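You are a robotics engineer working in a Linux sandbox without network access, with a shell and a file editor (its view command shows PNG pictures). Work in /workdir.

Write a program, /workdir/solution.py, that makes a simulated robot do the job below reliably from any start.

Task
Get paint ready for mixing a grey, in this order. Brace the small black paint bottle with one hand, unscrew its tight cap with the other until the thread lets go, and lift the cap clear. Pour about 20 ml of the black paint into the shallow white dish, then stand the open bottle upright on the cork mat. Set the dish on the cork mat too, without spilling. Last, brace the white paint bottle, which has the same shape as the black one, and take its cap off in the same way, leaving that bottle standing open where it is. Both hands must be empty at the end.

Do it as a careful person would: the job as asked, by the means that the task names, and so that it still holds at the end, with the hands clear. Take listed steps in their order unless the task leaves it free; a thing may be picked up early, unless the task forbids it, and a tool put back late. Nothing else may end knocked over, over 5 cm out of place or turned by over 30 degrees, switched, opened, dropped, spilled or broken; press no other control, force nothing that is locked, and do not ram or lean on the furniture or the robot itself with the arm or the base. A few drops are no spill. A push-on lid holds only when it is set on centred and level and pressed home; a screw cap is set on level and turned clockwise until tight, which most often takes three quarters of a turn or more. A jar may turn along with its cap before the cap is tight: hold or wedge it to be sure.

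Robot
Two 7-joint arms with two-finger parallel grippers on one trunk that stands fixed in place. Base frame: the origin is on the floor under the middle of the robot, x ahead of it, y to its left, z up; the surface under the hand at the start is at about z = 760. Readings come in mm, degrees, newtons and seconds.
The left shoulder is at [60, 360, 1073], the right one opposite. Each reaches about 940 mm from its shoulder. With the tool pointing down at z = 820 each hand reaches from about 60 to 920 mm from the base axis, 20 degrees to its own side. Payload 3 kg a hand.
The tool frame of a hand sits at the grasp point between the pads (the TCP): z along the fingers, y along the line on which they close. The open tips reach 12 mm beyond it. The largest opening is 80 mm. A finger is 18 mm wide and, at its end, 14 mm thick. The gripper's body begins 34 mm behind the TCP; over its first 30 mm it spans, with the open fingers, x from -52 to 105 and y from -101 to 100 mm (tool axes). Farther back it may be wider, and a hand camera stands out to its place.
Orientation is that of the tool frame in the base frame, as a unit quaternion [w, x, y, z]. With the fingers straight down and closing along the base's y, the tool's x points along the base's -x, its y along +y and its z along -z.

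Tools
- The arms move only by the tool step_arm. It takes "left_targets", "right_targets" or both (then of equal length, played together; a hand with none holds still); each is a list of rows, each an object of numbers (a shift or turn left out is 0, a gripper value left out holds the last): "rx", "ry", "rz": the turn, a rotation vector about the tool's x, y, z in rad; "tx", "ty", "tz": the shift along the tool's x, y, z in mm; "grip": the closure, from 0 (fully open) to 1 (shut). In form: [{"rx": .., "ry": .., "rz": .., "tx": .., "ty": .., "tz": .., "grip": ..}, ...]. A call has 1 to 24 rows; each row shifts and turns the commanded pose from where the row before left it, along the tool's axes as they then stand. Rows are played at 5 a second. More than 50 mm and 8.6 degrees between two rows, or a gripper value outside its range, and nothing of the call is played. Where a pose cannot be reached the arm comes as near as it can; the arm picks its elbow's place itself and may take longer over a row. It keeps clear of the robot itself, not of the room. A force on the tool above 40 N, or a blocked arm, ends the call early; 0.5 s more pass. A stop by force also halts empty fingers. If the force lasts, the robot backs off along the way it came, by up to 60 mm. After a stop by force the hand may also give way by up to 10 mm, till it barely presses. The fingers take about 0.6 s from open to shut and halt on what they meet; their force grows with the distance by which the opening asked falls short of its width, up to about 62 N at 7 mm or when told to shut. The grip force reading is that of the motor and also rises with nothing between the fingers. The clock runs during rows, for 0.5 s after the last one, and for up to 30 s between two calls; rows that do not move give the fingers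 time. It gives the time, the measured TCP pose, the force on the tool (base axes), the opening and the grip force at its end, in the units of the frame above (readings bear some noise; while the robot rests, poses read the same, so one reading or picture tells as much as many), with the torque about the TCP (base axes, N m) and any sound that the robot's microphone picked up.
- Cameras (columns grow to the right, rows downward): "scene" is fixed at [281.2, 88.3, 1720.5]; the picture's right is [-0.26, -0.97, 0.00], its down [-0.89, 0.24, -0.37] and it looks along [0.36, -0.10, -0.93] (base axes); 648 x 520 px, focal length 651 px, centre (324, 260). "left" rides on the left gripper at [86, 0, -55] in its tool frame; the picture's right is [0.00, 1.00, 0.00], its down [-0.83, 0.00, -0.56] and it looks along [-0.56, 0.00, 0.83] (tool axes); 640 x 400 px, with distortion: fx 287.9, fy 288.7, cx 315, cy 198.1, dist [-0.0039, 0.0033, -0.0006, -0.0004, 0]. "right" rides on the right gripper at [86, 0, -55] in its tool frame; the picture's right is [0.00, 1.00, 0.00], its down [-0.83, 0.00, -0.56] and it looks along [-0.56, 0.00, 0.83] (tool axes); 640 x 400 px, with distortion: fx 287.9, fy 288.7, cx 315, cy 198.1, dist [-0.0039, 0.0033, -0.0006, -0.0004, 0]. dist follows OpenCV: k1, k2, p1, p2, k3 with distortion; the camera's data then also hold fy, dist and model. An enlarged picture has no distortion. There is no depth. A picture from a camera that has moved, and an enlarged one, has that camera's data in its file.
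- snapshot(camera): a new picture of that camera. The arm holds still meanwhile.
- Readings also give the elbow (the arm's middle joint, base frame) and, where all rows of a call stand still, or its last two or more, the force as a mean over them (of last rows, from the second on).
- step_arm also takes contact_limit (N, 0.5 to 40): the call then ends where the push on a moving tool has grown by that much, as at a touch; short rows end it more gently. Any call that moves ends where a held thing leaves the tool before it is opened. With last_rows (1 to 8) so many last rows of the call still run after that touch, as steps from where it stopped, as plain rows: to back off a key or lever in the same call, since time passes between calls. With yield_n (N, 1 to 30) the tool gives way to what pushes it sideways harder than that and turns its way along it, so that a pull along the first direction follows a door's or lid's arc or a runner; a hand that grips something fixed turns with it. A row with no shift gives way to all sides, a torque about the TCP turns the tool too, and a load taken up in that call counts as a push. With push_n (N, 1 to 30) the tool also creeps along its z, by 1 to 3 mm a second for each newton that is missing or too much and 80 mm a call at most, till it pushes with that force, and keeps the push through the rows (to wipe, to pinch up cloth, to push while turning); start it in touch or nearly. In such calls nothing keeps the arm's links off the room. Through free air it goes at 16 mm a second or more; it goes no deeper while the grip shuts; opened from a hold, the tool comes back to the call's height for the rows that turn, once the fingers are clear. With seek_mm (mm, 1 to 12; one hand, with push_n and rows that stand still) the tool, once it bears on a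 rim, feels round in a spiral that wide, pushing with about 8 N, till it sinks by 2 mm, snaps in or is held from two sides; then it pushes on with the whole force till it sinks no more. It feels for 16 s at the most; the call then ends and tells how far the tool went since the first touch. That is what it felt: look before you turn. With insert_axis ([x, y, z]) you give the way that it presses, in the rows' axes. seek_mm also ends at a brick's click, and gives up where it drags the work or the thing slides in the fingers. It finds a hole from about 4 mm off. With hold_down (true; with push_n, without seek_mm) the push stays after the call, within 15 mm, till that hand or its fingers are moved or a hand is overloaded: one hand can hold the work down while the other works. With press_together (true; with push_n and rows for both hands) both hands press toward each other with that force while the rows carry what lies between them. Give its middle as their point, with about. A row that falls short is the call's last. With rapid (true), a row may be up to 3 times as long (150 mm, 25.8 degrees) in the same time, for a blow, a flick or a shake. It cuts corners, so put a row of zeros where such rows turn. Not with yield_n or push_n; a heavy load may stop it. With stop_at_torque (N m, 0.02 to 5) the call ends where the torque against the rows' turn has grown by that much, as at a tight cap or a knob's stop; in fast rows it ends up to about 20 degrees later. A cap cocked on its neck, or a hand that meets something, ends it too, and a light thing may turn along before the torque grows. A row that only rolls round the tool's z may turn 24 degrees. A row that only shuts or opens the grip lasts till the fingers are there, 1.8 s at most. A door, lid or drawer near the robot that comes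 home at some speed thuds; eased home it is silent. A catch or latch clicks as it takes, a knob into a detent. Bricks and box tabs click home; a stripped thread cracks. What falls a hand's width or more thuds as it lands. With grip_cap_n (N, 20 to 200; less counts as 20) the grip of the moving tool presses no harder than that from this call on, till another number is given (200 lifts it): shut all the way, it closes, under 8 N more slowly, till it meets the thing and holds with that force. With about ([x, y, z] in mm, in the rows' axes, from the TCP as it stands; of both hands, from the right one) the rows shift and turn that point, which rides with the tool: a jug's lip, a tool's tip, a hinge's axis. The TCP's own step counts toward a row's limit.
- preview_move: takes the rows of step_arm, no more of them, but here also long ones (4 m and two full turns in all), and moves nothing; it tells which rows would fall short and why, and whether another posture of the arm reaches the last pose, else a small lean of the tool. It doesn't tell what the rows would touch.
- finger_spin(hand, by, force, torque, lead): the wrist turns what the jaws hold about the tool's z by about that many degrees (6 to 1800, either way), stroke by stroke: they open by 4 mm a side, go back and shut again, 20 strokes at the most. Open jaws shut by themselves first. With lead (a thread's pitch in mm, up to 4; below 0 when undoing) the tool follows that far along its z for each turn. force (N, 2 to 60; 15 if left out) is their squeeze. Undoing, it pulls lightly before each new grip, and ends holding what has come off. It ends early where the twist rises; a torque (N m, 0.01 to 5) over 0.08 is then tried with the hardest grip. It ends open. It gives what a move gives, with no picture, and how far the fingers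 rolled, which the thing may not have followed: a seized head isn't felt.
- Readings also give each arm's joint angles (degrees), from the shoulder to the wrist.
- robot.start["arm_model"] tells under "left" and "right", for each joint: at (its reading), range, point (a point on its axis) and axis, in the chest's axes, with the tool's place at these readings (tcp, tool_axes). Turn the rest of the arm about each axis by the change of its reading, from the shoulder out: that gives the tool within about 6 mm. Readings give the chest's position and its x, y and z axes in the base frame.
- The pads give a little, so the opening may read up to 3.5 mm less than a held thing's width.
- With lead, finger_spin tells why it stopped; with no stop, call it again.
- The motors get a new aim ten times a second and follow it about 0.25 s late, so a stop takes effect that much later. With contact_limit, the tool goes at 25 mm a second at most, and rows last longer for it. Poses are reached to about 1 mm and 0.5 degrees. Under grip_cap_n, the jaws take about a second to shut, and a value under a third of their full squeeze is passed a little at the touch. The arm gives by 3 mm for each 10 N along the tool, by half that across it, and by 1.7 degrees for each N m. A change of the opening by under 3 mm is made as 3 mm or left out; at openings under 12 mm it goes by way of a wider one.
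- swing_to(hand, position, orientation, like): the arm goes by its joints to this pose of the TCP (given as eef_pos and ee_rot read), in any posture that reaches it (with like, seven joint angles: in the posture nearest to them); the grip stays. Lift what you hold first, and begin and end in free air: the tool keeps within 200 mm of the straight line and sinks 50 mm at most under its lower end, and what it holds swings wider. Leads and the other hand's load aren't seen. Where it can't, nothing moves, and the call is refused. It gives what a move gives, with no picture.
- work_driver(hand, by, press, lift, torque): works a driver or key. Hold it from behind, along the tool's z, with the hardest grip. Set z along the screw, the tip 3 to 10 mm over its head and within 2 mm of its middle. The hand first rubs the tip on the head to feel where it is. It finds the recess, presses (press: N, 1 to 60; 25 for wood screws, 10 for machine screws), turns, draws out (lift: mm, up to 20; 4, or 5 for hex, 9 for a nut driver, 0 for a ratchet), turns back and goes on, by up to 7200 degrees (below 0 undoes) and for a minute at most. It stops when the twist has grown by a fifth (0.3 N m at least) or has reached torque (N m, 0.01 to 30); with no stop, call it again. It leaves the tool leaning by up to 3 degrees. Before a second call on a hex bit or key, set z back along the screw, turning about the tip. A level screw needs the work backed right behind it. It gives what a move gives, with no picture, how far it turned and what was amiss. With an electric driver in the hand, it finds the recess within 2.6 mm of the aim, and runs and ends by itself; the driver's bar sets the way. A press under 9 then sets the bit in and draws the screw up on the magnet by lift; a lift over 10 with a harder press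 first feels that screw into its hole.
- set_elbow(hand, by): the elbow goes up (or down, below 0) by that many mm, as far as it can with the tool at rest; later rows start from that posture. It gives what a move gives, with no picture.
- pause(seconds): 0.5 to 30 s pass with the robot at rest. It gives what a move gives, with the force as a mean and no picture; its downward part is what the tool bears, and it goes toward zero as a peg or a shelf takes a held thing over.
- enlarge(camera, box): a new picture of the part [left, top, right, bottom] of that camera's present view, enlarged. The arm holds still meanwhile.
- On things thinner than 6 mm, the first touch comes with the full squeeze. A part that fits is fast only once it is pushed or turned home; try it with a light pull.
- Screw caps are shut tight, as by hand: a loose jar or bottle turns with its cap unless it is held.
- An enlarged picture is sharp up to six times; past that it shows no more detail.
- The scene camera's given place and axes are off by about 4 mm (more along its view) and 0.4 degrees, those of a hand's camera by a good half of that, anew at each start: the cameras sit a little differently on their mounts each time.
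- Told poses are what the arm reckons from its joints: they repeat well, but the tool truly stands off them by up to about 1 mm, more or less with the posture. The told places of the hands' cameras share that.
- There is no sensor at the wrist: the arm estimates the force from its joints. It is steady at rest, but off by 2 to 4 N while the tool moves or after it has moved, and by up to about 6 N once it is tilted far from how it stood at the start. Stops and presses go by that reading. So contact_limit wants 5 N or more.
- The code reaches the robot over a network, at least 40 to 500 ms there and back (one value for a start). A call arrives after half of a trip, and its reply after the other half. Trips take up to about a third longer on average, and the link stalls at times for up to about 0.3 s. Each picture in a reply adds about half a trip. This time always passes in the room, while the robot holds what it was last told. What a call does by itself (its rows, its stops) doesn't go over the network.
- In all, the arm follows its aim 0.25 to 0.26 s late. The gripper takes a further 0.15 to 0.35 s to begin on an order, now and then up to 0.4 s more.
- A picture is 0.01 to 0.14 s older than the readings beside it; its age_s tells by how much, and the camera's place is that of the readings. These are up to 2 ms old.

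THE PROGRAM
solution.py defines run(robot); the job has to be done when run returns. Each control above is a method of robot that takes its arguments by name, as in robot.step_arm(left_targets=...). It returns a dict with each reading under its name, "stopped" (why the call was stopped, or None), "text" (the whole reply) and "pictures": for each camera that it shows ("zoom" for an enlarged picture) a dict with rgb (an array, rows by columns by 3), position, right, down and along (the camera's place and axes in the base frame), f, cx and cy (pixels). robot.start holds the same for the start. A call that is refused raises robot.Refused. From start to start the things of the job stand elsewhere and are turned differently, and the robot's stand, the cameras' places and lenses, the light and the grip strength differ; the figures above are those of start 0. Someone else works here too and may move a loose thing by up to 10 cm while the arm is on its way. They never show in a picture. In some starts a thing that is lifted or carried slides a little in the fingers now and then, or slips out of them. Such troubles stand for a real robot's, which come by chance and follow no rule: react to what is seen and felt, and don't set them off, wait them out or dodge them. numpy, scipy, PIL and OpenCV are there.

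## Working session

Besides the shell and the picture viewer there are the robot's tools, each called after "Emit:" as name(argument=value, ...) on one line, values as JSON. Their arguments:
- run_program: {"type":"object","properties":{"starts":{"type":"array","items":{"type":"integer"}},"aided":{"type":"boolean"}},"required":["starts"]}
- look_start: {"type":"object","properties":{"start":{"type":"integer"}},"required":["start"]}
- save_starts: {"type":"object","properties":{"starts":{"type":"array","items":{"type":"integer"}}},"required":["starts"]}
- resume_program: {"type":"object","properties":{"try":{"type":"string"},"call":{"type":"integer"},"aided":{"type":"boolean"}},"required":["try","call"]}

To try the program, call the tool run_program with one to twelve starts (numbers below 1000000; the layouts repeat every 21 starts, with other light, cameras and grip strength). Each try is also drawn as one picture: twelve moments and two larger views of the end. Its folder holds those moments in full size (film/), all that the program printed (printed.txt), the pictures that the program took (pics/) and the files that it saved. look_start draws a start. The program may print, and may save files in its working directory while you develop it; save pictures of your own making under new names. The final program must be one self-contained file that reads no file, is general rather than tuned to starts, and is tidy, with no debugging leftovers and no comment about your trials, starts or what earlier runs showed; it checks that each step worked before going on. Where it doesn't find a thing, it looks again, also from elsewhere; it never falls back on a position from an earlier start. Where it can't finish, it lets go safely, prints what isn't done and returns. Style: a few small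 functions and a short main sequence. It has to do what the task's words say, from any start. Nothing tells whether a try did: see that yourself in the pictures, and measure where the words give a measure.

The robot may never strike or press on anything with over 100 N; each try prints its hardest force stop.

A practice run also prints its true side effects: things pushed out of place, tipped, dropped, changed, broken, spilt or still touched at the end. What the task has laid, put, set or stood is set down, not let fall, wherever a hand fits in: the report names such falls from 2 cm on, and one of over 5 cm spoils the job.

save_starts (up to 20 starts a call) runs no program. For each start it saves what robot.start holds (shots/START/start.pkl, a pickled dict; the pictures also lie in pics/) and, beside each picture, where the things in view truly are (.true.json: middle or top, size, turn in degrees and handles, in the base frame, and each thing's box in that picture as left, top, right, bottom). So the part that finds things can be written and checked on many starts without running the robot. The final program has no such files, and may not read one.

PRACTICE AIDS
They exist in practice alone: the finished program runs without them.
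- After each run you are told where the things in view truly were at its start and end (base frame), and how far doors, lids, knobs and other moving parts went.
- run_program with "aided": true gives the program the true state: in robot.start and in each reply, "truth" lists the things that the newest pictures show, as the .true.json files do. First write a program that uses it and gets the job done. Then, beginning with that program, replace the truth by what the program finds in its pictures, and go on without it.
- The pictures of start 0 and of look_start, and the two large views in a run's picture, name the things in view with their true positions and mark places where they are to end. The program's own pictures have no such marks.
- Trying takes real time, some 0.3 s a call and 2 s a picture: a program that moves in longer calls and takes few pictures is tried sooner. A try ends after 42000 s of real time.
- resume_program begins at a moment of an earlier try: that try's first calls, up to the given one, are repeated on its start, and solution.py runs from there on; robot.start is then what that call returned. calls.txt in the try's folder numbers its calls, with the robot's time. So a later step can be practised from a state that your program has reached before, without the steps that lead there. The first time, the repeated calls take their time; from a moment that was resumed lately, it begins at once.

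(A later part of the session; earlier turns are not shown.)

View /workdir/pics/sheet0.png

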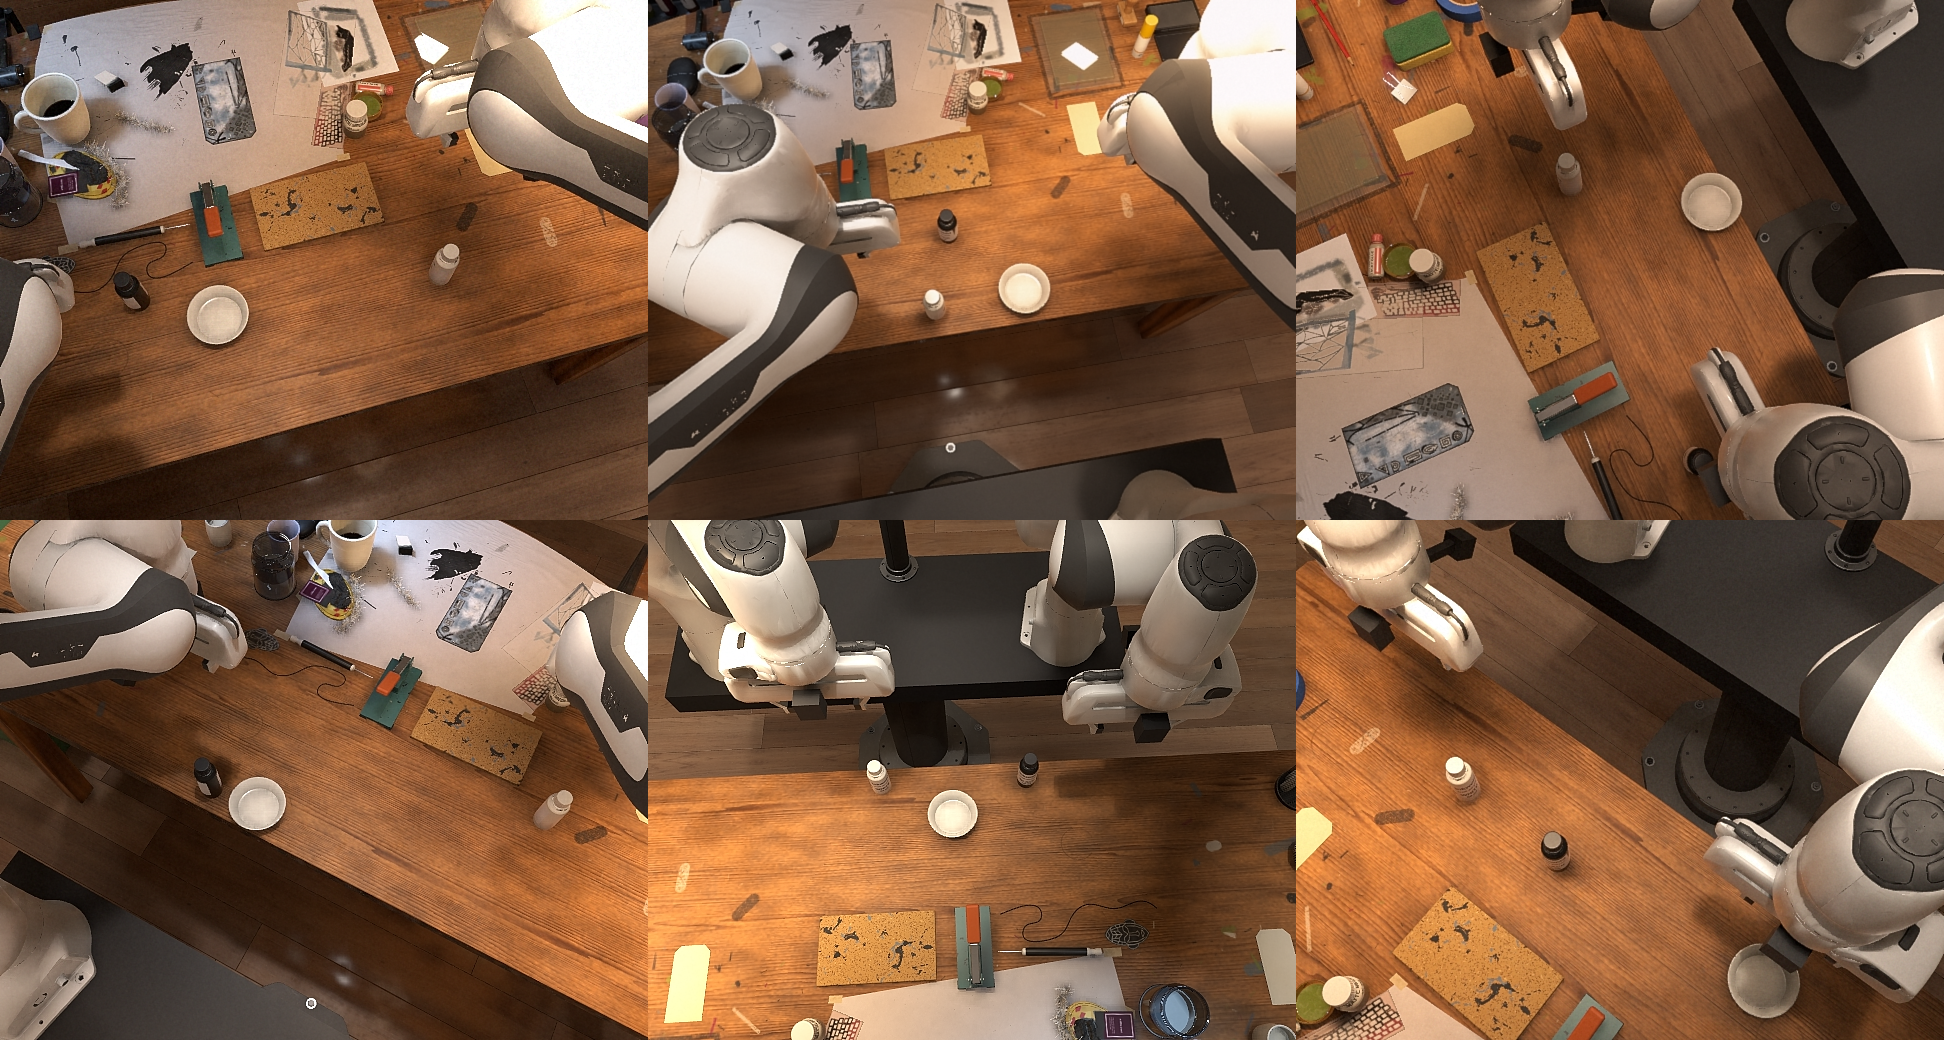

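View /workdir/pics/sheet6.png

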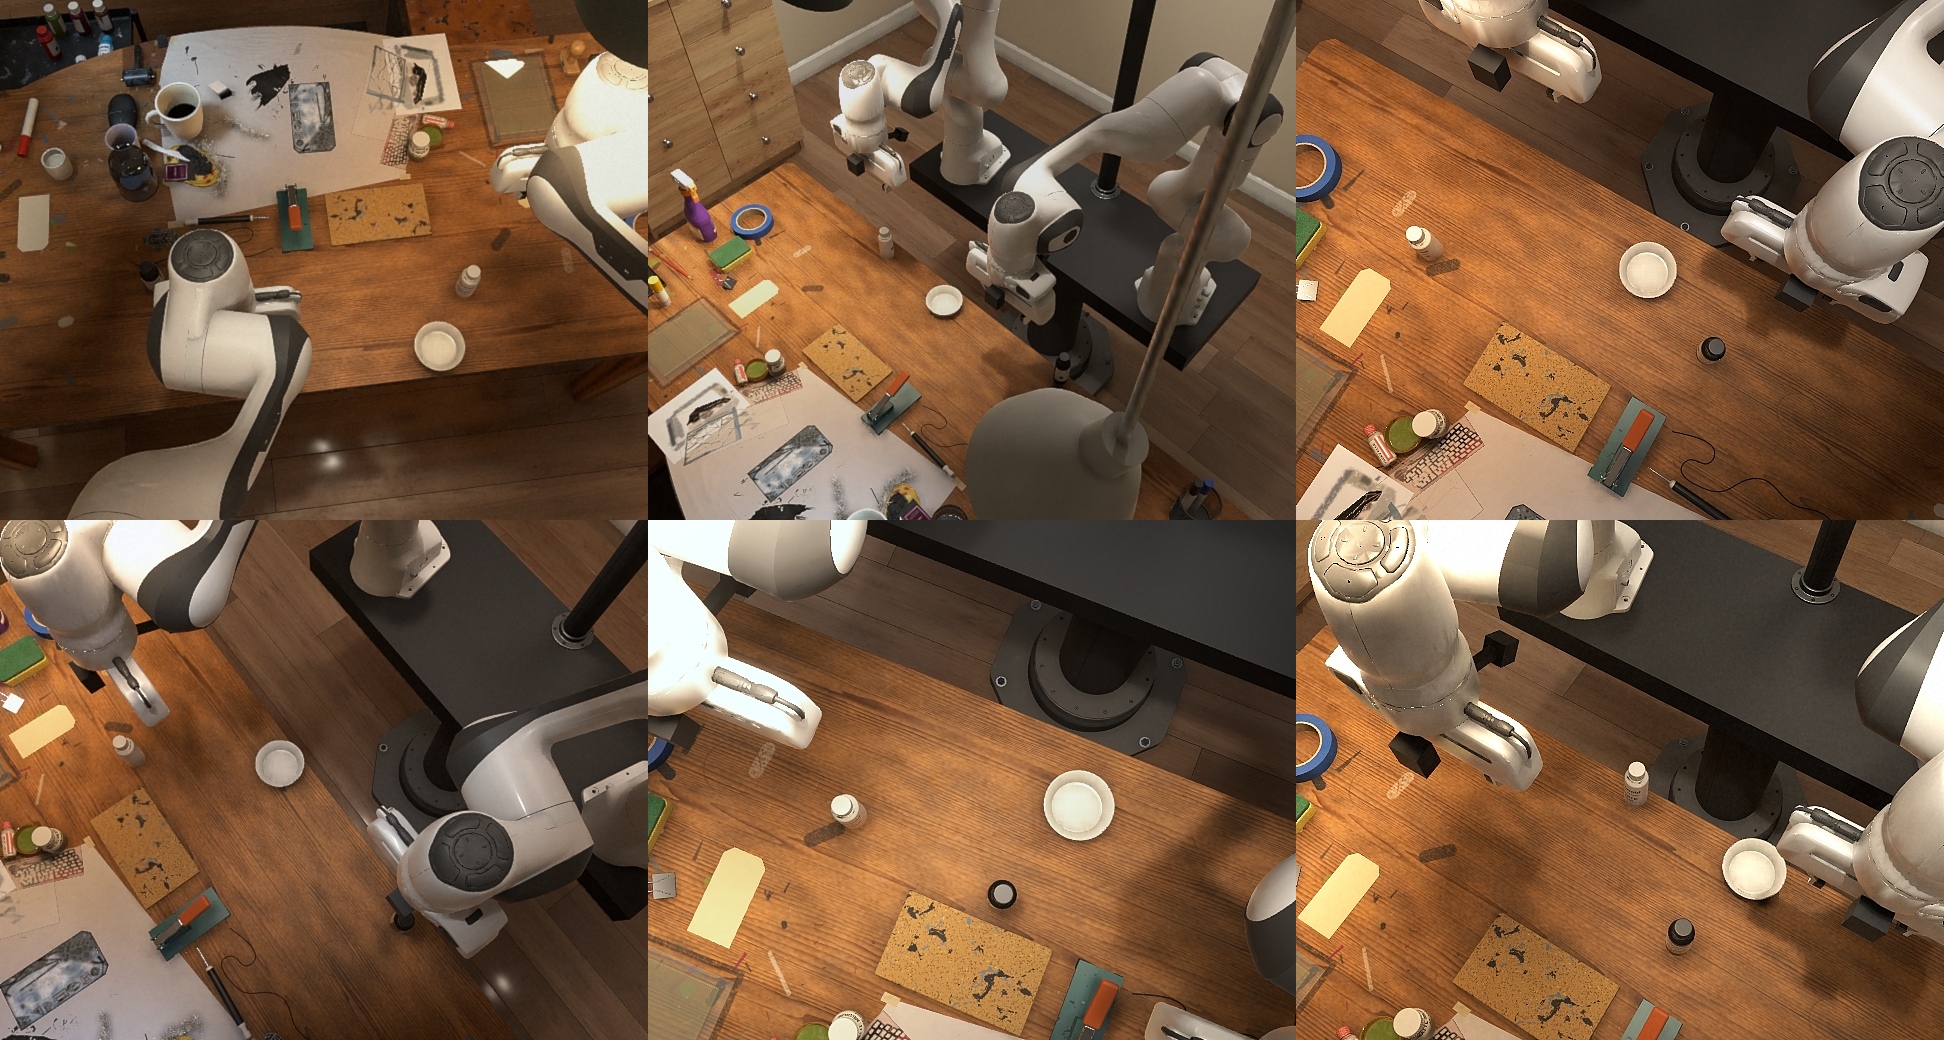

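View /workdir/pics/sheet12.png

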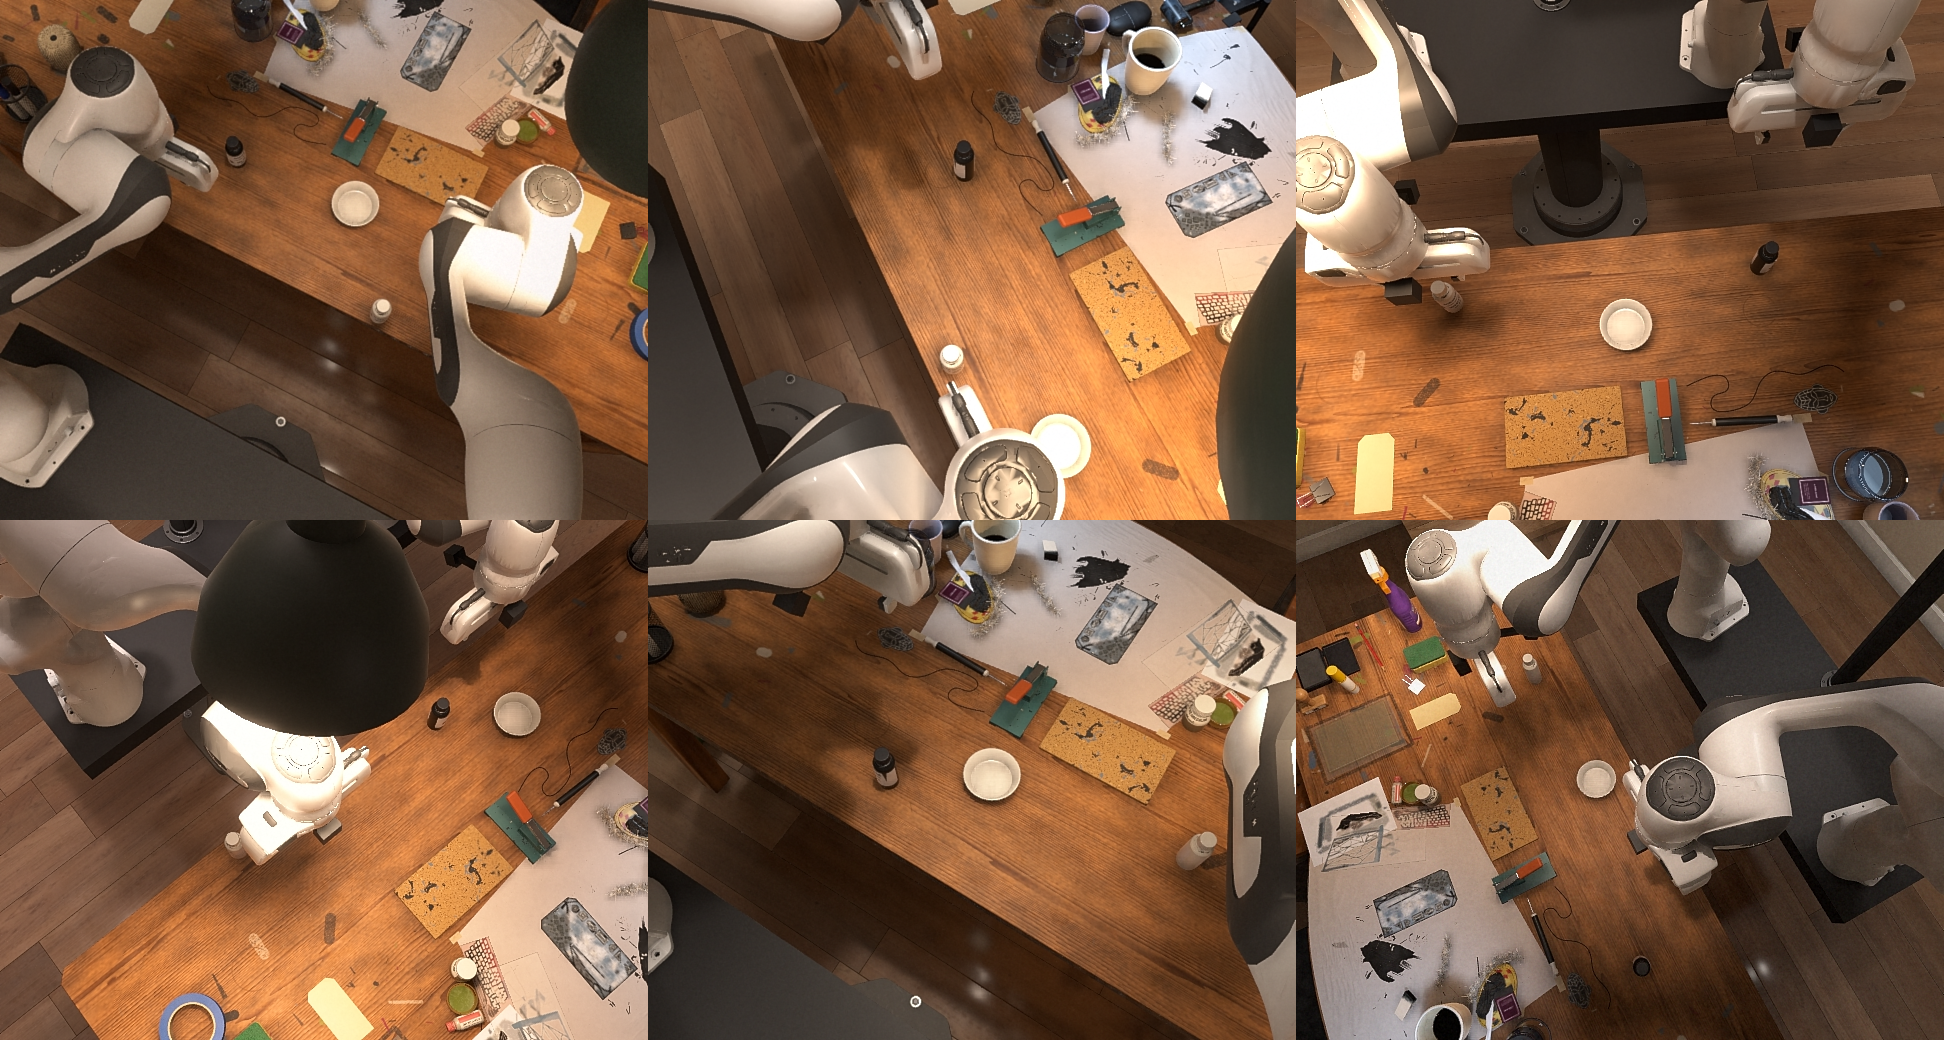

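```bash
cd /workdir; cat > tab2.py <<'E'
import pickle, json, numpy as np
for s in list(range(23))+[26,37]:
    st=pickle.load(open(f'shots/{s}/start.pkl','rb'))
    p=st['pictures']['scene']
    print(s,p['position'],p['along'].round(2),p['f'],p['rgb'].shape,'L',st['left_eef_pos'],st['left_ee_rot'],'R',st['right_eef_pos'],st['right_ee_rot'],st['chest position'],st['pictures']['left']['f'])
names={}
for s in range(40):
    for c in ['scene','left','right']:
        T=json.load(open(f'shots/{s}/pics/000_{c}.true.json'))['things']
        ref=[t for t in T if t['name']=='cork piercing mat' and 'centre' in t]
        if not ref: continue
        for t in T:
            if 'centre' in t and t['name'] not in('lid','paint dish','black paint bottle','white paint bottle'):
                names.setdefault(t['name'],set()).add((tuple(np.round(np.array(t['centre'])-np.array(ref[0]['centre']),0).tolist()),tuple(t.get('size',[]))))
for n,v in names.items(): print(n,len(v),list(v)[:3])
E
python3 tab2.py
```

```text
0 [ 281.2   88.3 1720.5] [ 0.36 -0.1  -0.93] 651.2 (520, 648, 3) L [559.0, 373.6, 1038.3] [0.001, -0.001, 1.0, 0.0] R [629.4, -205.8, 1095.9] [0.0, 0.0, 1.0, 0.0] [0.0, -0.0, 1073.1] 287.9
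1 [ 231.2  -66.4 1687.5] [ 0.32 -0.05 -0.95] 527.0 (520, 648, 3) L [479.0, 77.8, 1060.4] [-0.001, -0.001, 1.0, 0.0] R [524.2, -366.6, 1123.3] [-0.001, 0.0, 1.0, 0.0] [-0.0, 0.2, 1072.9] 287.9
2 [ 669.8   89.7 1710. ] [-0.11 -0.23 -0.97] 649.8 (520, 648, 3) L [568.5, 167.7, 1051.6] [0.0, -0.001, 1.0, 0.0] R [579.4, -310.5, 1041.2] [0.001, 0.0, 1.0, 0.0] [-0.1, -0.1, 1073.0] 287.9
3 [ 126.5  -88.5 1717.7] [ 0.36  0.19 -0.91] 622.5 (520, 648, 3) L [465.8, 303.1, 1043.9] [0.0, 0.0, 1.0, 0.0] R [629.0, -223.7, 1059.2] [0.0, 0.0, 1.0, 0.0] [0.1, 0.0, 1073.2] 287.9
4 [ 801.3  123.2 1736.3] [-0.39  0.02 -0.92] 546.0 (520, 648, 3) L [455.8, 355.9, 1081.7] [0.0, 0.001, 1.0, 0.0] R [406.8, -58.4, 1089.2] [-0.001, 0.0, 1.0, -0.001] [-0.1, 0.0, 1073.0] 287.9
5 [ 730.5  174.  1707.6] [-0.3  -0.23 -0.93] 695.5 (520, 648, 3) L [531.1, 236.3, 1056.9] [0.0, 0.0, 1.0, 0.0] R [511.4, -276.2, 1029.4] [0.0, 0.0, 1.0, 0.0] [-0.0, -0.0, 1073.0] 287.9
6 [ 207.3  142.7 2049. ] [ 0.37 -0.04 -0.93] 714.3 (520, 648, 3) L [512.0, 239.7, 1045.9] [0.0, 0.0, 1.0, 0.0] R [643.4, -245.5, 1119.7] [0.0, -0.001, 1.0, 0.0] [-0.1, 0.0, 1073.0] 287.9
7 [1184.3  737.8 2235.6] [-0.46 -0.44 -0.77] 714.3 (520, 648, 3) L [528.5, 216.2, 1072.0] [0.001, 0.0, 1.0, 0.0] R [487.3, -231.6, 1094.1] [-0.001, -0.001, 1.0, 0.0] [-0.0, 0.1, 1072.8] 287.9
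8 [ 778.5   97.5 1710.6] [-0.22 -0.13 -0.97] 599.7 (520, 648, 3) L [529.8, 194.4, 1029.8] [-0.001, -0.001, 1.0, 0.0] R [498.7, -193.6, 1097.2] [0.001, 0.0, 1.0, 0.0] [0.0, 0.1, 1073.0] 287.9
9 [ 636.5  204.7 1785.8] [-0.18 -0.24 -0.96] 565.4 (520, 648, 3) L [488.6, 217.7, 1024.9] [0.0, 0.0, 1.0, 0.0] R [641.6, -246.4, 1070.2] [-0.001, 0.0, 1.0, 0.0] [0.0, -0.0, 1072.9] 287.9
10 [ 632.6  -49.3 1702.4] [-0.16 -0.07 -0.98] 714.3 (520, 648, 3) L [658.2, 221.4, 1032.6] [0.0, 0.0, 1.0, 0.0] R [550.3, -321.4, 1109.6] [0.0, 0.001, 1.0, 0.0] [0.2, -0.1, 1073.0] 287.9
11 [ 757.3  136.7 1715.7] [-0.37 -0.22 -0.9 ] 676.8 (520, 648, 3) L [473.3, 252.7, 1045.7] [0.0, 0.0, 1.0, 0.0] R [569.6, -169.0, 1109.1] [0.0, 0.0, 1.0, 0.0] [0.2, 0.1, 1073.0] 287.9
12 [ 246.4 -114.7 2103.4] [ 0.21  0.11 -0.97] 714.3 (520, 648, 3) L [478.7, 272.2, 1110.7] [0.0, 0.0, 1.0, 0.0] R [609.4, -235.2, 1038.6] [0.0, 0.0, 1.0, 0.0] [0.1, 0.0, 1073.0] 287.9
13 [ 460.4 -235.6 1757.1] [ 0.14  0.28 -0.95] 621.2 (520, 648, 3) L [606.0, 270.9, 1097.3] [0.0, 0.0, 1.0, 0.0] R [475.3, -260.9, 1044.1] [0.001, 0.0, 1.0, 0.0] [-0.1, 0.0, 1073.1] 287.9
14 [ 877.5   53.4 1746. ] [-0.35  0.04 -0.94] 560.0 (520, 648, 3) L [483.0, 326.8, 1112.7] [0.0, 0.0, 1.0, 0.0] R [604.7, -188.6, 1032.8] [0.0, 0.0, 1.0, 0.0] [-0.0, -0.0, 1072.9] 287.9
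15 [ 808.2 -408.1 2087.5] [-0.23  0.19 -0.95] 714.3 (520, 648, 3) L [508.0, 193.3, 1030.8] [-0.001, 0.0, 1.0, 0.0] R [599.0, -264.4, 1099.7] [0.001, 0.0, 1.0, 0.0] [0.2, -0.0, 1072.8] 287.9
16 [ 166.3 -185.7 1714.7] [ 0.35  0.21 -0.91] 635.4 (520, 648, 3) L [535.7, 198.7, 1118.5] [0.0, 0.0, 1.0, 0.001] R [562.3, -367.7, 1083.8] [0.0, -0.001, 1.0, 0.0] [-0.2, 0.0, 1073.0] 287.9
17 [ 604.7  256.2 1795. ] [-0.13 -0.26 -0.96] 453.0 (520, 648, 3) L [484.4, 171.1, 1065.4] [0.0, 0.0, 1.0, 0.0] R [611.0, -240.5, 1056.4] [0.0, 0.0, 1.0, 0.0] [0.1, 0.1, 1073.0] 287.9
18 [ 960.4  119.4 1996.4] [-0.38 -0.19 -0.91] 714.3 (520, 648, 3) L [517.9, 109.5, 1045.4] [0.0, 0.0, 1.0, 0.0] R [572.7, -314.5, 1054.2] [0.0, 0.0, 1.0, 0.0] [-0.1, -0.2, 1072.9] 287.9
19 [ 322.2 -142.6 1735.7] [ 0.13  0.21 -0.97] 629.2 (520, 648, 3) L [591.2, 253.3, 1117.6] [0.0, -0.001, 1.0, 0.0] R [642.8, -224.1, 1050.2] [-0.001, 0.0, 1.0, 0.0] [0.0, 0.0, 1073.0] 287.9
20 [ 788.9  -27.7 1748.5] [-0.14  0.07 -0.99] 714.3 (520, 648, 3) L [568.6, 286.9, 1122.4] [0.0, 0.001, 1.0, 0.0] R [639.0, -185.8, 1038.7] [0.0, 0.0, 1.0, 0.0] [0.0, 0.0, 1073.1] 287.9
21 [ 812.4 -119.1 1692.6] [-0.27  0.21 -0.94] 563.4 (520, 648, 3) L [516.3, 308.0, 1099.9] [0.0, 0.0, 1.0, 0.0] R [575.9, -143.0, 1112.4] [0.0, 0.0, 1.0, -0.001] [-0.1, -0.2, 1073.0] 287.9
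22 [ 442.4   42.  1727.5] [ 0.06 -0.12 -0.99] 714.3 (520, 648, 3) L [627.1, 153.3, 1043.9] [0.0, 0.0, 1.0, 0.0] R [599.9, -349.8, 1113.5] [-0.001, 0.0, 1.0, 0.001] [0.1, -0.1, 1073.0] 287.9
26 [ 837.    81.3 1686.1] [-0.37 -0.1  -0.92] 662.3 (520, 648, 3) L [479.4, 234.3, 1026.5] [0.0, 0.0, 1.0, 0.0] R [510.2, -270.4, 1068.0] [-0.001, -0.001, 1.0, 0.0] [0.0, -0.1, 1073.1] 287.9
37 [ 581.7 -252.5 1738.1] [-0.1   0.26 -0.96] 506.4 (520, 648, 3) L [588.0, 216.5, 1036.7] [0.0, 0.0, 1.0, 0.0] R [524.7, -278.2, 1095.6] [0.0, 0.0, 1.0, 0.0] [-0.2, -0.2, 1072.9] 287.9
black lacing cord 2 [((-35.0, 330.0, -3.0), ()), ((-35.0, 331.0, -3.0), ())]
mask cut-out 1 [((0.0, 430.0, -3.0), (51.0, 76.0, 1.0))]
awl 2 [((23.0, 293.0, 3.0), (176.0, 14.0, 14.0)), ((22.0, 293.0, 3.0), (176.0, 14.0, 14.0))]
punch lever 1 [((-2.0, 165.0, 62.0), ())]
cork piercing mat 1 [((0.0, 0.0, 0.0), (200.0, 115.0, 8.0))]
rinse jar 2 [((125.0, 469.0, 49.0), (80.0, 78.0, 106.0)), ((124.0, 470.0, 49.0), (80.0, 78.0, 106.0))]
blank tag 1 [((40.0, -315.0, -3.0), (60.0, 120.0, 1.0))]
medium jar 2 [((126.0, -101.0, 26.0), (41.0, 41.0, 60.0)), ((126.0, -102.0, 26.0), (41.0, 41.0, 60.0))]
lever punch 1 [((7.0, 165.0, 18.0), (62.0, 134.0, 43.0))]
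water spray trigger 1 [((5.0, -554.0, 176.0), ())]
masking tape 1 [((-105.0, -525.0, 9.0), (112.0, 112.0, 25.0))]
punch pin 1 [((48.0, 165.0, 23.0), ())]
shallow paint pot 1 [((162.0, -134.0, 4.0), (54.0, 53.0, 16.0))]
brick stencil 1 [((168.0, -73.0, -4.0), ())]
binder clip handle 2 [((63.0, -401.0, 11.0), ()), ((63.0, -402.0, 11.0), ())]
binder clip 1 [((65.0, -405.0, 4.0), (48.0, 32.0, 16.0))]
sponge 1 [((5.0, -465.0, 12.0), ())]
small glue bottle 1 [((193.0, -156.0, 4.0), (16.0, 22.0, 66.0))]
long eyelash yarn 2 [((148.0, 315.0, -3.0), ()), ((148.0, 314.0, -3.0), ())]
cord offcut 1 [((170.0, 292.0, -3.0), ())]
marker pen cap 1 [((-253.0, 773.0, 113.0), (18.0, 18.0, 45.0))]
plastic card 1 [((141.0, 386.0, 3.0), (64.0, 45.0, 1.0))]
```

```bash
cd /workdir; python3 - <<'E'
from PIL import Image
im=Image.new('RGB',(640*3,400*4))
for i,s in enumerate([1,3,4,9,11,15]):
    for j,c in enumerate(['right','left']):
        k=2*i+j
        im.paste(Image.open(f'/workdir/shots/{s}/pics/000_{c}.png'),(640*(k%3),400*(k//3)))
im.save('/workdir/pics/hands.png')
E
```

```text
(no output)
```

View /workdir/pics/hands.png

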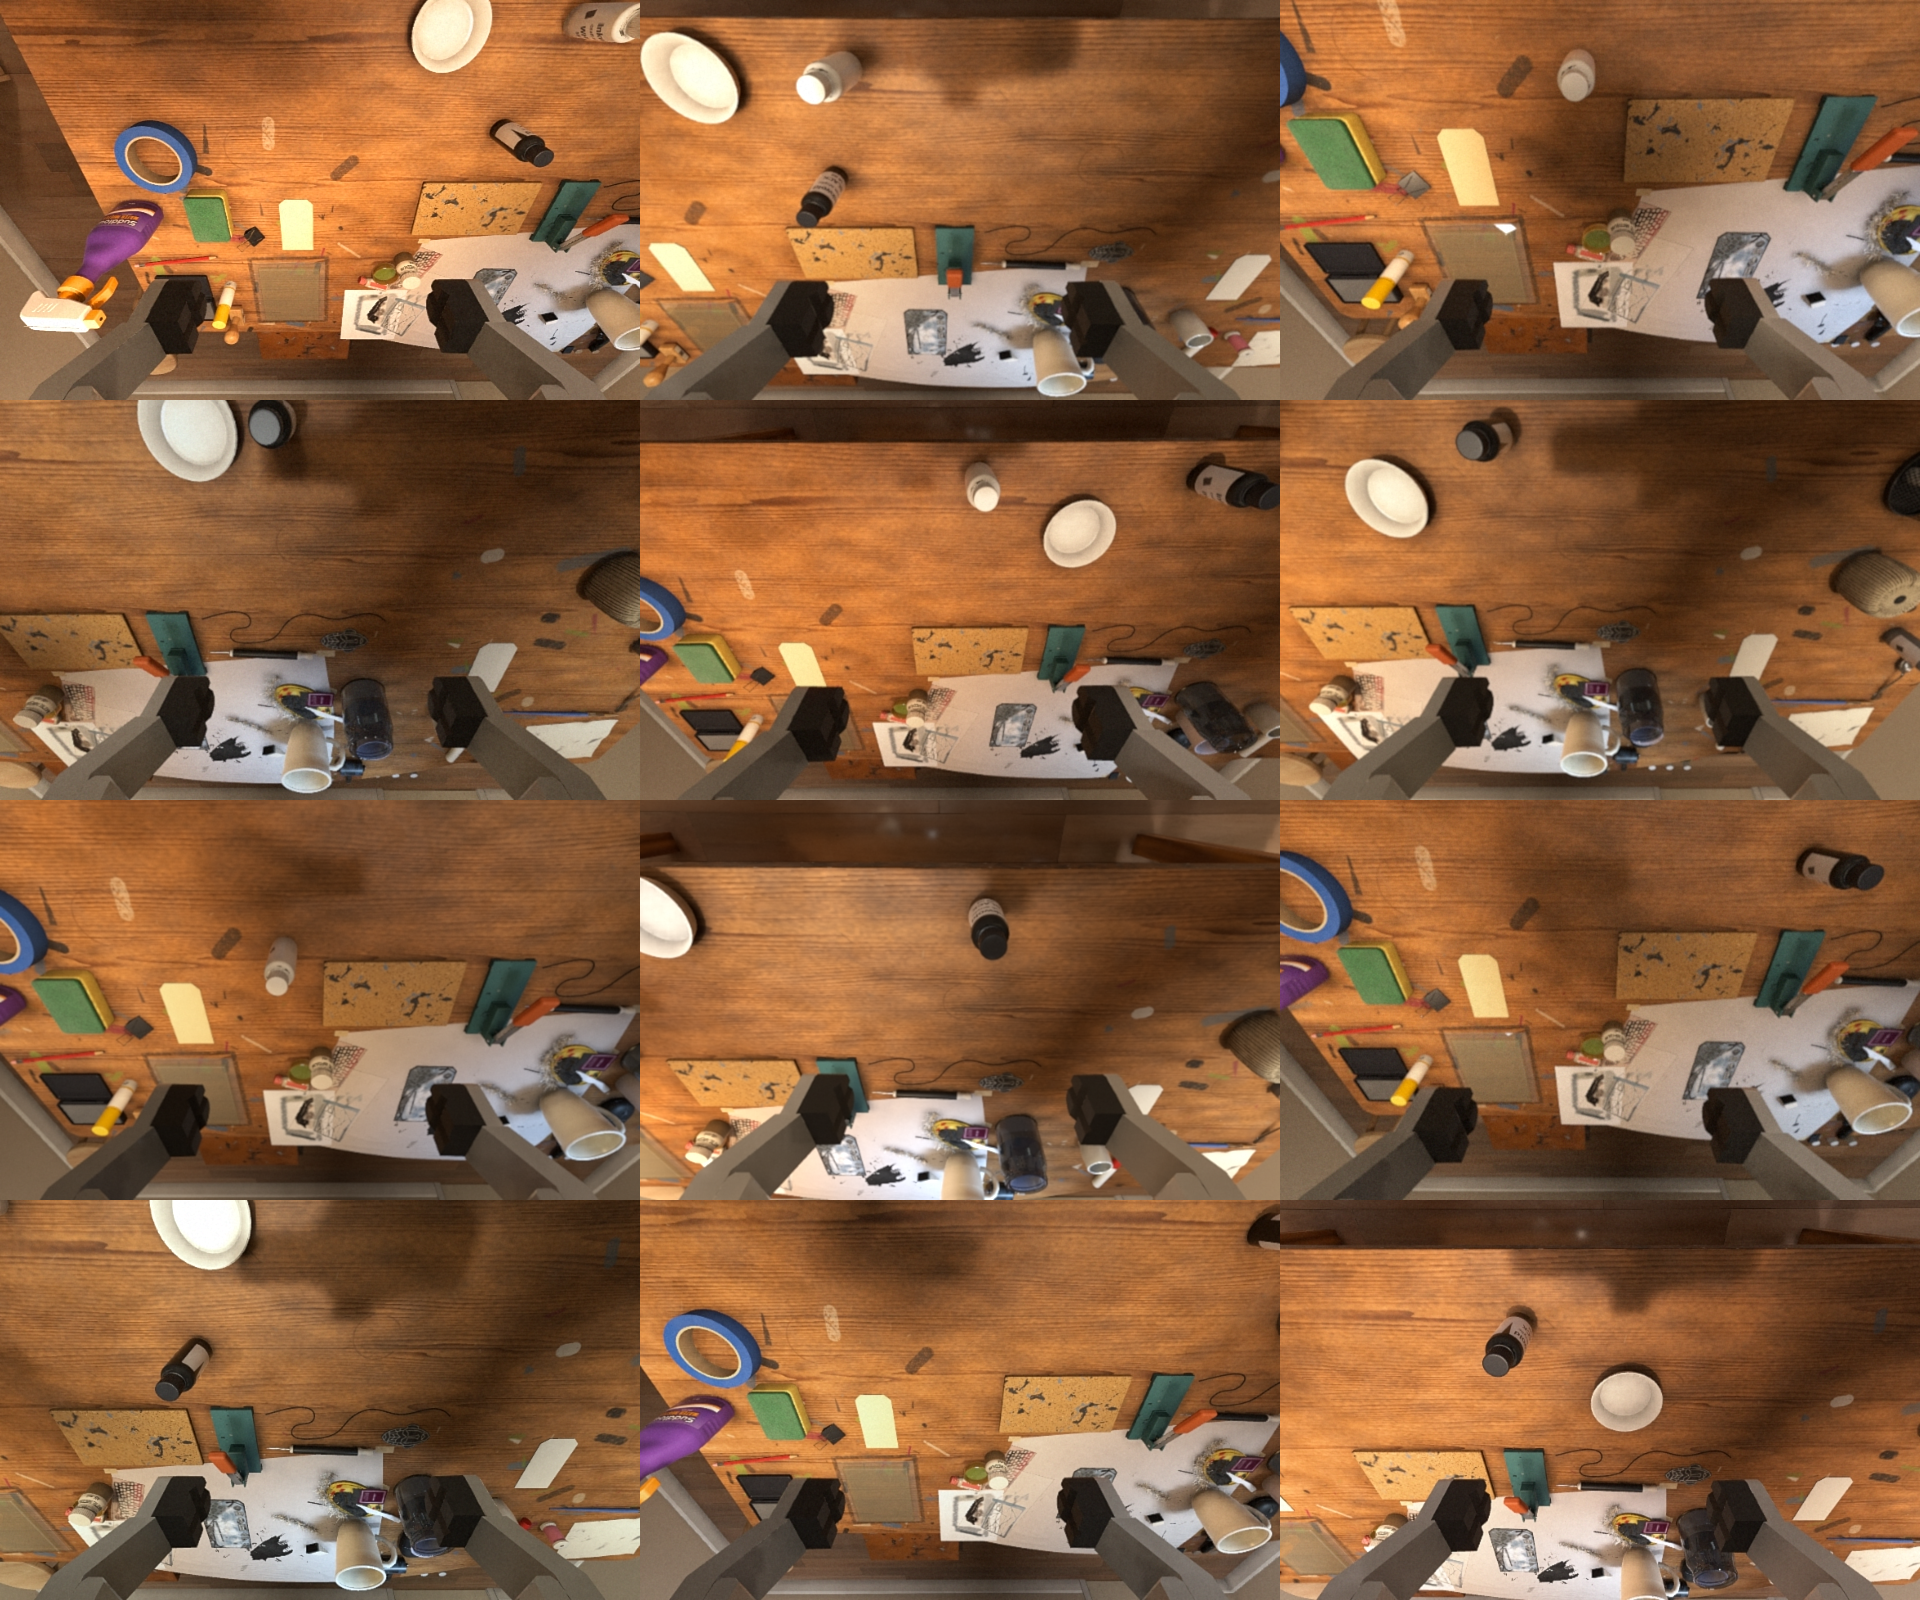

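```bash
mkdir -p /workdir/dev; cd /workdir; cat > dev/base.py <<'E'
import numpy as np, cv2, pickle
from scipy.spatial.transform import Rotation as Rot

def quat(R):
    x,y,z,w=Rot.from_matrix(R).as_quat(); return [float(w),float(x),float(y),float(z)]
def frame(az,pitch,cam_up=True):
    a,p=np.radians([az,pitch])
    z=np.array([np.cos(a)*np.cos(p),np.sin(a)*np.cos(p),-np.sin(p)])
    x=np.array([np.cos(a)*np.sin(p),np.sin(a)*np.sin(p),np.cos(p)])
    if not cam_up: x=-x
    return np.column_stack([x,np.cross(z,x),z])
class Bot:
    def __init__(s,robot):
        s.r=robot; s.last=robot.start; s.n=0
    def pose(s,h):
        w,x,y,z=s.last[h+'_ee_rot']
        return np.array(s.last[h+'_eef_pos']),Rot.from_quat([x,y,z,w]).as_matrix()
    def call(s,name,show=False,**kw):
        r=getattr(s.r,name)(**kw)
        if 'left_eef_pos' in r: s.last=r
        if show: print('>>',name,{k:v for k,v in kw.items() if 'targets' not in k},'\n',r['text'],list(r.get('pictures',{})))
        elif r.get('stopped'): print('STOP',name,r['stopped'])
        return r
    def rows(s,h,p1,R1,step=40,turn=8,grip=None):
        p0,R0=s.pose(h)
        rv=Rot.from_matrix(R0.T@R1).as_rotvec()
        n=int(max(1,np.ceil(np.linalg.norm(p1-p0)/step),np.ceil(np.degrees(np.linalg.norm(rv))/turn)))
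        out=[];R=R0
        for i in range(n):
            t=R.T@(np.array(p1)-p0)/n
            row=dict(zip(['tx','ty','tz','rx','ry','rz'],map(float,[*t,*(rv/n)])))
            if grip is not None: row['grip']=grip
            out.append(row); R=R@Rot.from_rotvec(rv/n).as_matrix()
        return out
    def move(s,h,p1,R1=None,step=40,turn=8,grip=None,show=False,**kw):
        if R1 is None: R1=s.pose(h)[1]
        rows=s.rows(h,np.array(p1,float),R1,step,turn,grip)
        for i in range(0,len(rows),24):
            r=s.call('step_arm',show=show,**{h+'_targets':rows[i:i+24]},**kw)
            if r['stopped']: break
        p,R=s.pose(h)
        print('move',h,np.round(p1,1),'err',np.round(p-p1,1),round(np.degrees(Rot.from_matrix(R.T@R1).magnitude()),1),s.last[h+'_joint angles'],'t',s.last['time_s'])
        return r
    def grip(s,h,g,show=False,**kw):
        return s.call('step_arm',show=show,**{h+'_targets':[{'grip':g}]},**kw)
    def snap(s,cam,name=None):
        r=s.call('snapshot',camera=cam)
        p=r['pictures'][cam]
        if name: pickle.dump((p,{k:v for k,v in s.last.items() if k!='pictures'}),open(name+'.pkl','wb'))
        return p
E
cat > dev/e1.py <<'E'
def run(robot):
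    b=Bot(robot)
    down=frame(0,90,False)
    b.move('left',[520,150,1050],down,show=True)
    r=b.call('snapshot',show=True,camera='scene')
    print({k:type(v) for k,v in r.items()})
    # right hand looks at the left hand from the side
    R=frame(90,34,False)
    R=frame(90,-34+68,True)
    r=b.call('preview_move',show=True,right_targets=[{'tx':0,'ty':400,'tz':50}])
    r=b.call('preview_move',show=True,right_targets=[{'tx':0,'ty':0,'tz':500}])
    r=b.call('preview_move',show=True,right_targets=[{'tx':-600,'ty':0,'tz':0}])
    R=frame(90,34,False)
    r=b.call('swing_to',show=True,hand='right',position=[520,-110,1180],orientation=quat(R))
    b.snap('right','side1')
    b.call('enlarge',show=True,camera='right',box=[160,50,480,300])
    b.move('left',[520,150,1050],frame(45,90,False))
    b.snap('right','side2')
    b.move('left',[520,150,1050],frame(90,90,False))
    b.snap('right','side3')
    b.move('left',[520,150,1050],frame(-90,90,False))
    b.snap('right','side4')
    b.call('pause',show=True,seconds=1)
E
cat dev/base.py dev/e1.py > solution.py
```

```text
(no output)
```

Emit:
run_program(starts=[0], aided=true)

```text
start 0: the program ran to its end; ended at 23 s after 15 calls; force stops 0; side effects: none; picture: runs/003_start0/film.png
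truly, at the start (base frame, mm): black paint bottle middle [657.0, 270.0, 808.0], turned 141.0 degrees; paint dish middle [598.0, 156.0, 773.0], turned 6.0 degrees; cork piercing mat top [745.0, -35.0, 768.0], turned 90.0 degrees; white paint bottle middle [579.0, -191.0, 808.0], turned 122.0 degrees; lid middle [657.0, 270.0, 852.0], turned 141.0 degrees; lid middle [579.0, -191.0, 852.0], turned 122.0 degrees; black lacing cord middle [710.0, 296.0, 761.0]; mask cut-out middle [745.0, 395.0, 761.0], turned -180.0 degrees; awl middle [767.0, 258.0, 767.0], turned -93.0 degrees; punch lever middle [743.0, 130.0, 826.0], turned to -0.0 degrees (shut 0.0, open 24.0); lid middle [871.0, -136.0, 818.0], turned -120.0 degrees; cork piercing mat middle [745.0, -35.0, 764.0], turned 90.0 degrees; rinse jar middle [869.0, 435.0, 813.0], turned 90.0 degrees; blank tag middle [785.0, -350.0, 761.0], turned 90.0 degrees; medium jar middle [871.0, -136.0, 790.0], turned -120.0 degrees; lever punch middle [752.0, 130.0, 782.0], turned 90.0 degrees
truly, at the end (base frame, mm): black paint bottle middle [657.0, 270.0, 808.0], turned 141.0 degrees; paint dish middle [598.0, 156.0, 773.0], turned 6.0 degrees; cork piercing mat top [745.0, -35.0, 768.0], turned 90.0 degrees; white paint bottle middle [579.0, -191.0, 808.0], turned 122.0 degrees; lid middle [657.0, 270.0, 852.0], turned 141.0 degrees; punch lever middle [743.0, 130.0, 826.0], turned to -0.0 degrees (shut 0.0, open 24.0); lid middle [579.0, -191.0, 852.0], turned 122.0 degrees; lever punch middle [752.0, 130.0, 782.0], turned 90.0 degrees; black lacing cord middle [710.0, 296.0, 761.0]; awl middle [767.0, 258.0, 767.0], turned -93.0 degrees; cork piercing mat middle [745.0, -35.0, 764.0], turned 90.0 degrees; mask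 cut-out middle [745.0, 395.0, 761.0], turned -180.0 degrees
truly, parts that move: punch lever turns from 0 (shut) to 24 (open) degrees: -0 at the start, -0 to -0 on the way, -0 at the end; binder clip handle turns from 0 (shut) to 32 (open) degrees: -0 at the start, -0 to -0 on the way, -0 at the end
l short: row 1 (row 1: the arm would meet the other arm; short by 112.0 mm and 0.0 degrees; no clear posture reaches the last pose from here) []
>> preview_move {} 
 every row is in reach []
>> preview_move {} 
 right hand would fall short: row 1 (row 1: the arm is stretched; short by 415.0 mm and 0.0 degrees; no clear posture reaches the last pose from here) []
>> swing_to {'hand': 'right', 'position': [520, -110, 1180], 'orientation': [0.33196652562014933, -0.6243382303428862, 0.6243382303428863, 0.33196652562014933]} 
 time_s: 8.7
left_eef_pos: [520.7, 150.4, 1050.3]
left_ee_rot: [0.001, -0.001, 1.0, 0.0]
left_wrist_force: [0.1, -0.1, 1.6]
left_wrist_torque: [0.02, 0.02, -0.16]
left_finger_gap: 80.0
left_grasp_force: 0.0
left_joint angles: [9.0, -6.0, 15.1, 128.6, 1.8, 57.2, 23.2]
left_elbow: [102.0, 331.1, 1395.9]
right_eef_pos: [520.3, -110.0, 1180.1]
right_ee_rot: [0.332, -0.623, 0.625, 0.331]
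right_wrist_force: [1.6, -0.3, 1.0]
right_wrist_torque: [0.13, -0.17, -0.17]
right_finger_gap: 80.0
right_grasp_force: 0.0
right_joint angles: [73.1, -25.6, -51.4, 131.4, 42.6, 50.0, -93.1]
right_elbow: [94.9, -465.1, 1380.1]
chest position: [0.0, 0.1, 1073.1]
chest axes: [[1.0, 0.0, 0.0], [0.0, 1.0, -0.0001], [0.0, 0.0001, 1.0]] []
>> enlarge {'camera': 'right', 'box': [160, 50, 480, 300]} 
 1.59 times; it has an f, cx and cy of its own ['zoom']
move left [ 520  150 1050] err [-0.6 -0.8  0.5] 0.4 [7.1, -6.0, 17.2, 128.4, 2.0, 57.6, 67.8] t 13.0
move left [ 520  150 1050] err [-0.2  0.2 -0.5] 0.4 [4.9, -6.3, 19.2, 128.9, 2.4, 56.8, 113.0] t 15.9
move left [ 520  150 1050] err [ 0.4  0.5 -1. ] 124.9 [-85.5, -98.6, 61.9, 121.2, 82.7, 118.6, 118.7] t 19.9
>> pause {'seconds': 1} 
 time_s: 22.6
left_eef_pos: [520.2, 150.4, 1049.4]
left_ee_rot: [0.002, 0.954, -0.3, 0.0]
left_wrist_force: [-0.2, -0.5, 0.6]
left_mean force: [-0.23, -0.41, 0.56]
left_wrist_torque: [0.18, -0.02, -0.09]
left_finger_gap: 80.0
left_grasp_force: 0.0
left_joint angles: [-85.5, -98.5, 61.9, 121.2, 82.7, 118.6, 118.7]
left_elbow: [108.0, 37.0, 1065.2]
right_eef_pos: [520.3, -110.2, 1180.1]
right_ee_rot: [0.332, -0.623, 0.625, 0.331]
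right_wrist_force: [0.6, -0.1, 1.3]
right_mean force: [0.61, -0.03, 1.17]
right_wrist_torque: [-0.07, -0.29, -0.2]
right_finger_gap: 80.0
right_grasp_force: 0.0
right_joint angles: [73.1, -25.6, -51.3, 131.3, 42.6, 50.0, -93.0]
right_elbow: [94.9, -465.1, 1380.1]
chest position: [0.0, -0.0, 1073.1]
chest axes: [[1.0, 0.0, 0.0], [0.0, 1.0, 0.0], [0.0, 0.0, 1.0]] []
```

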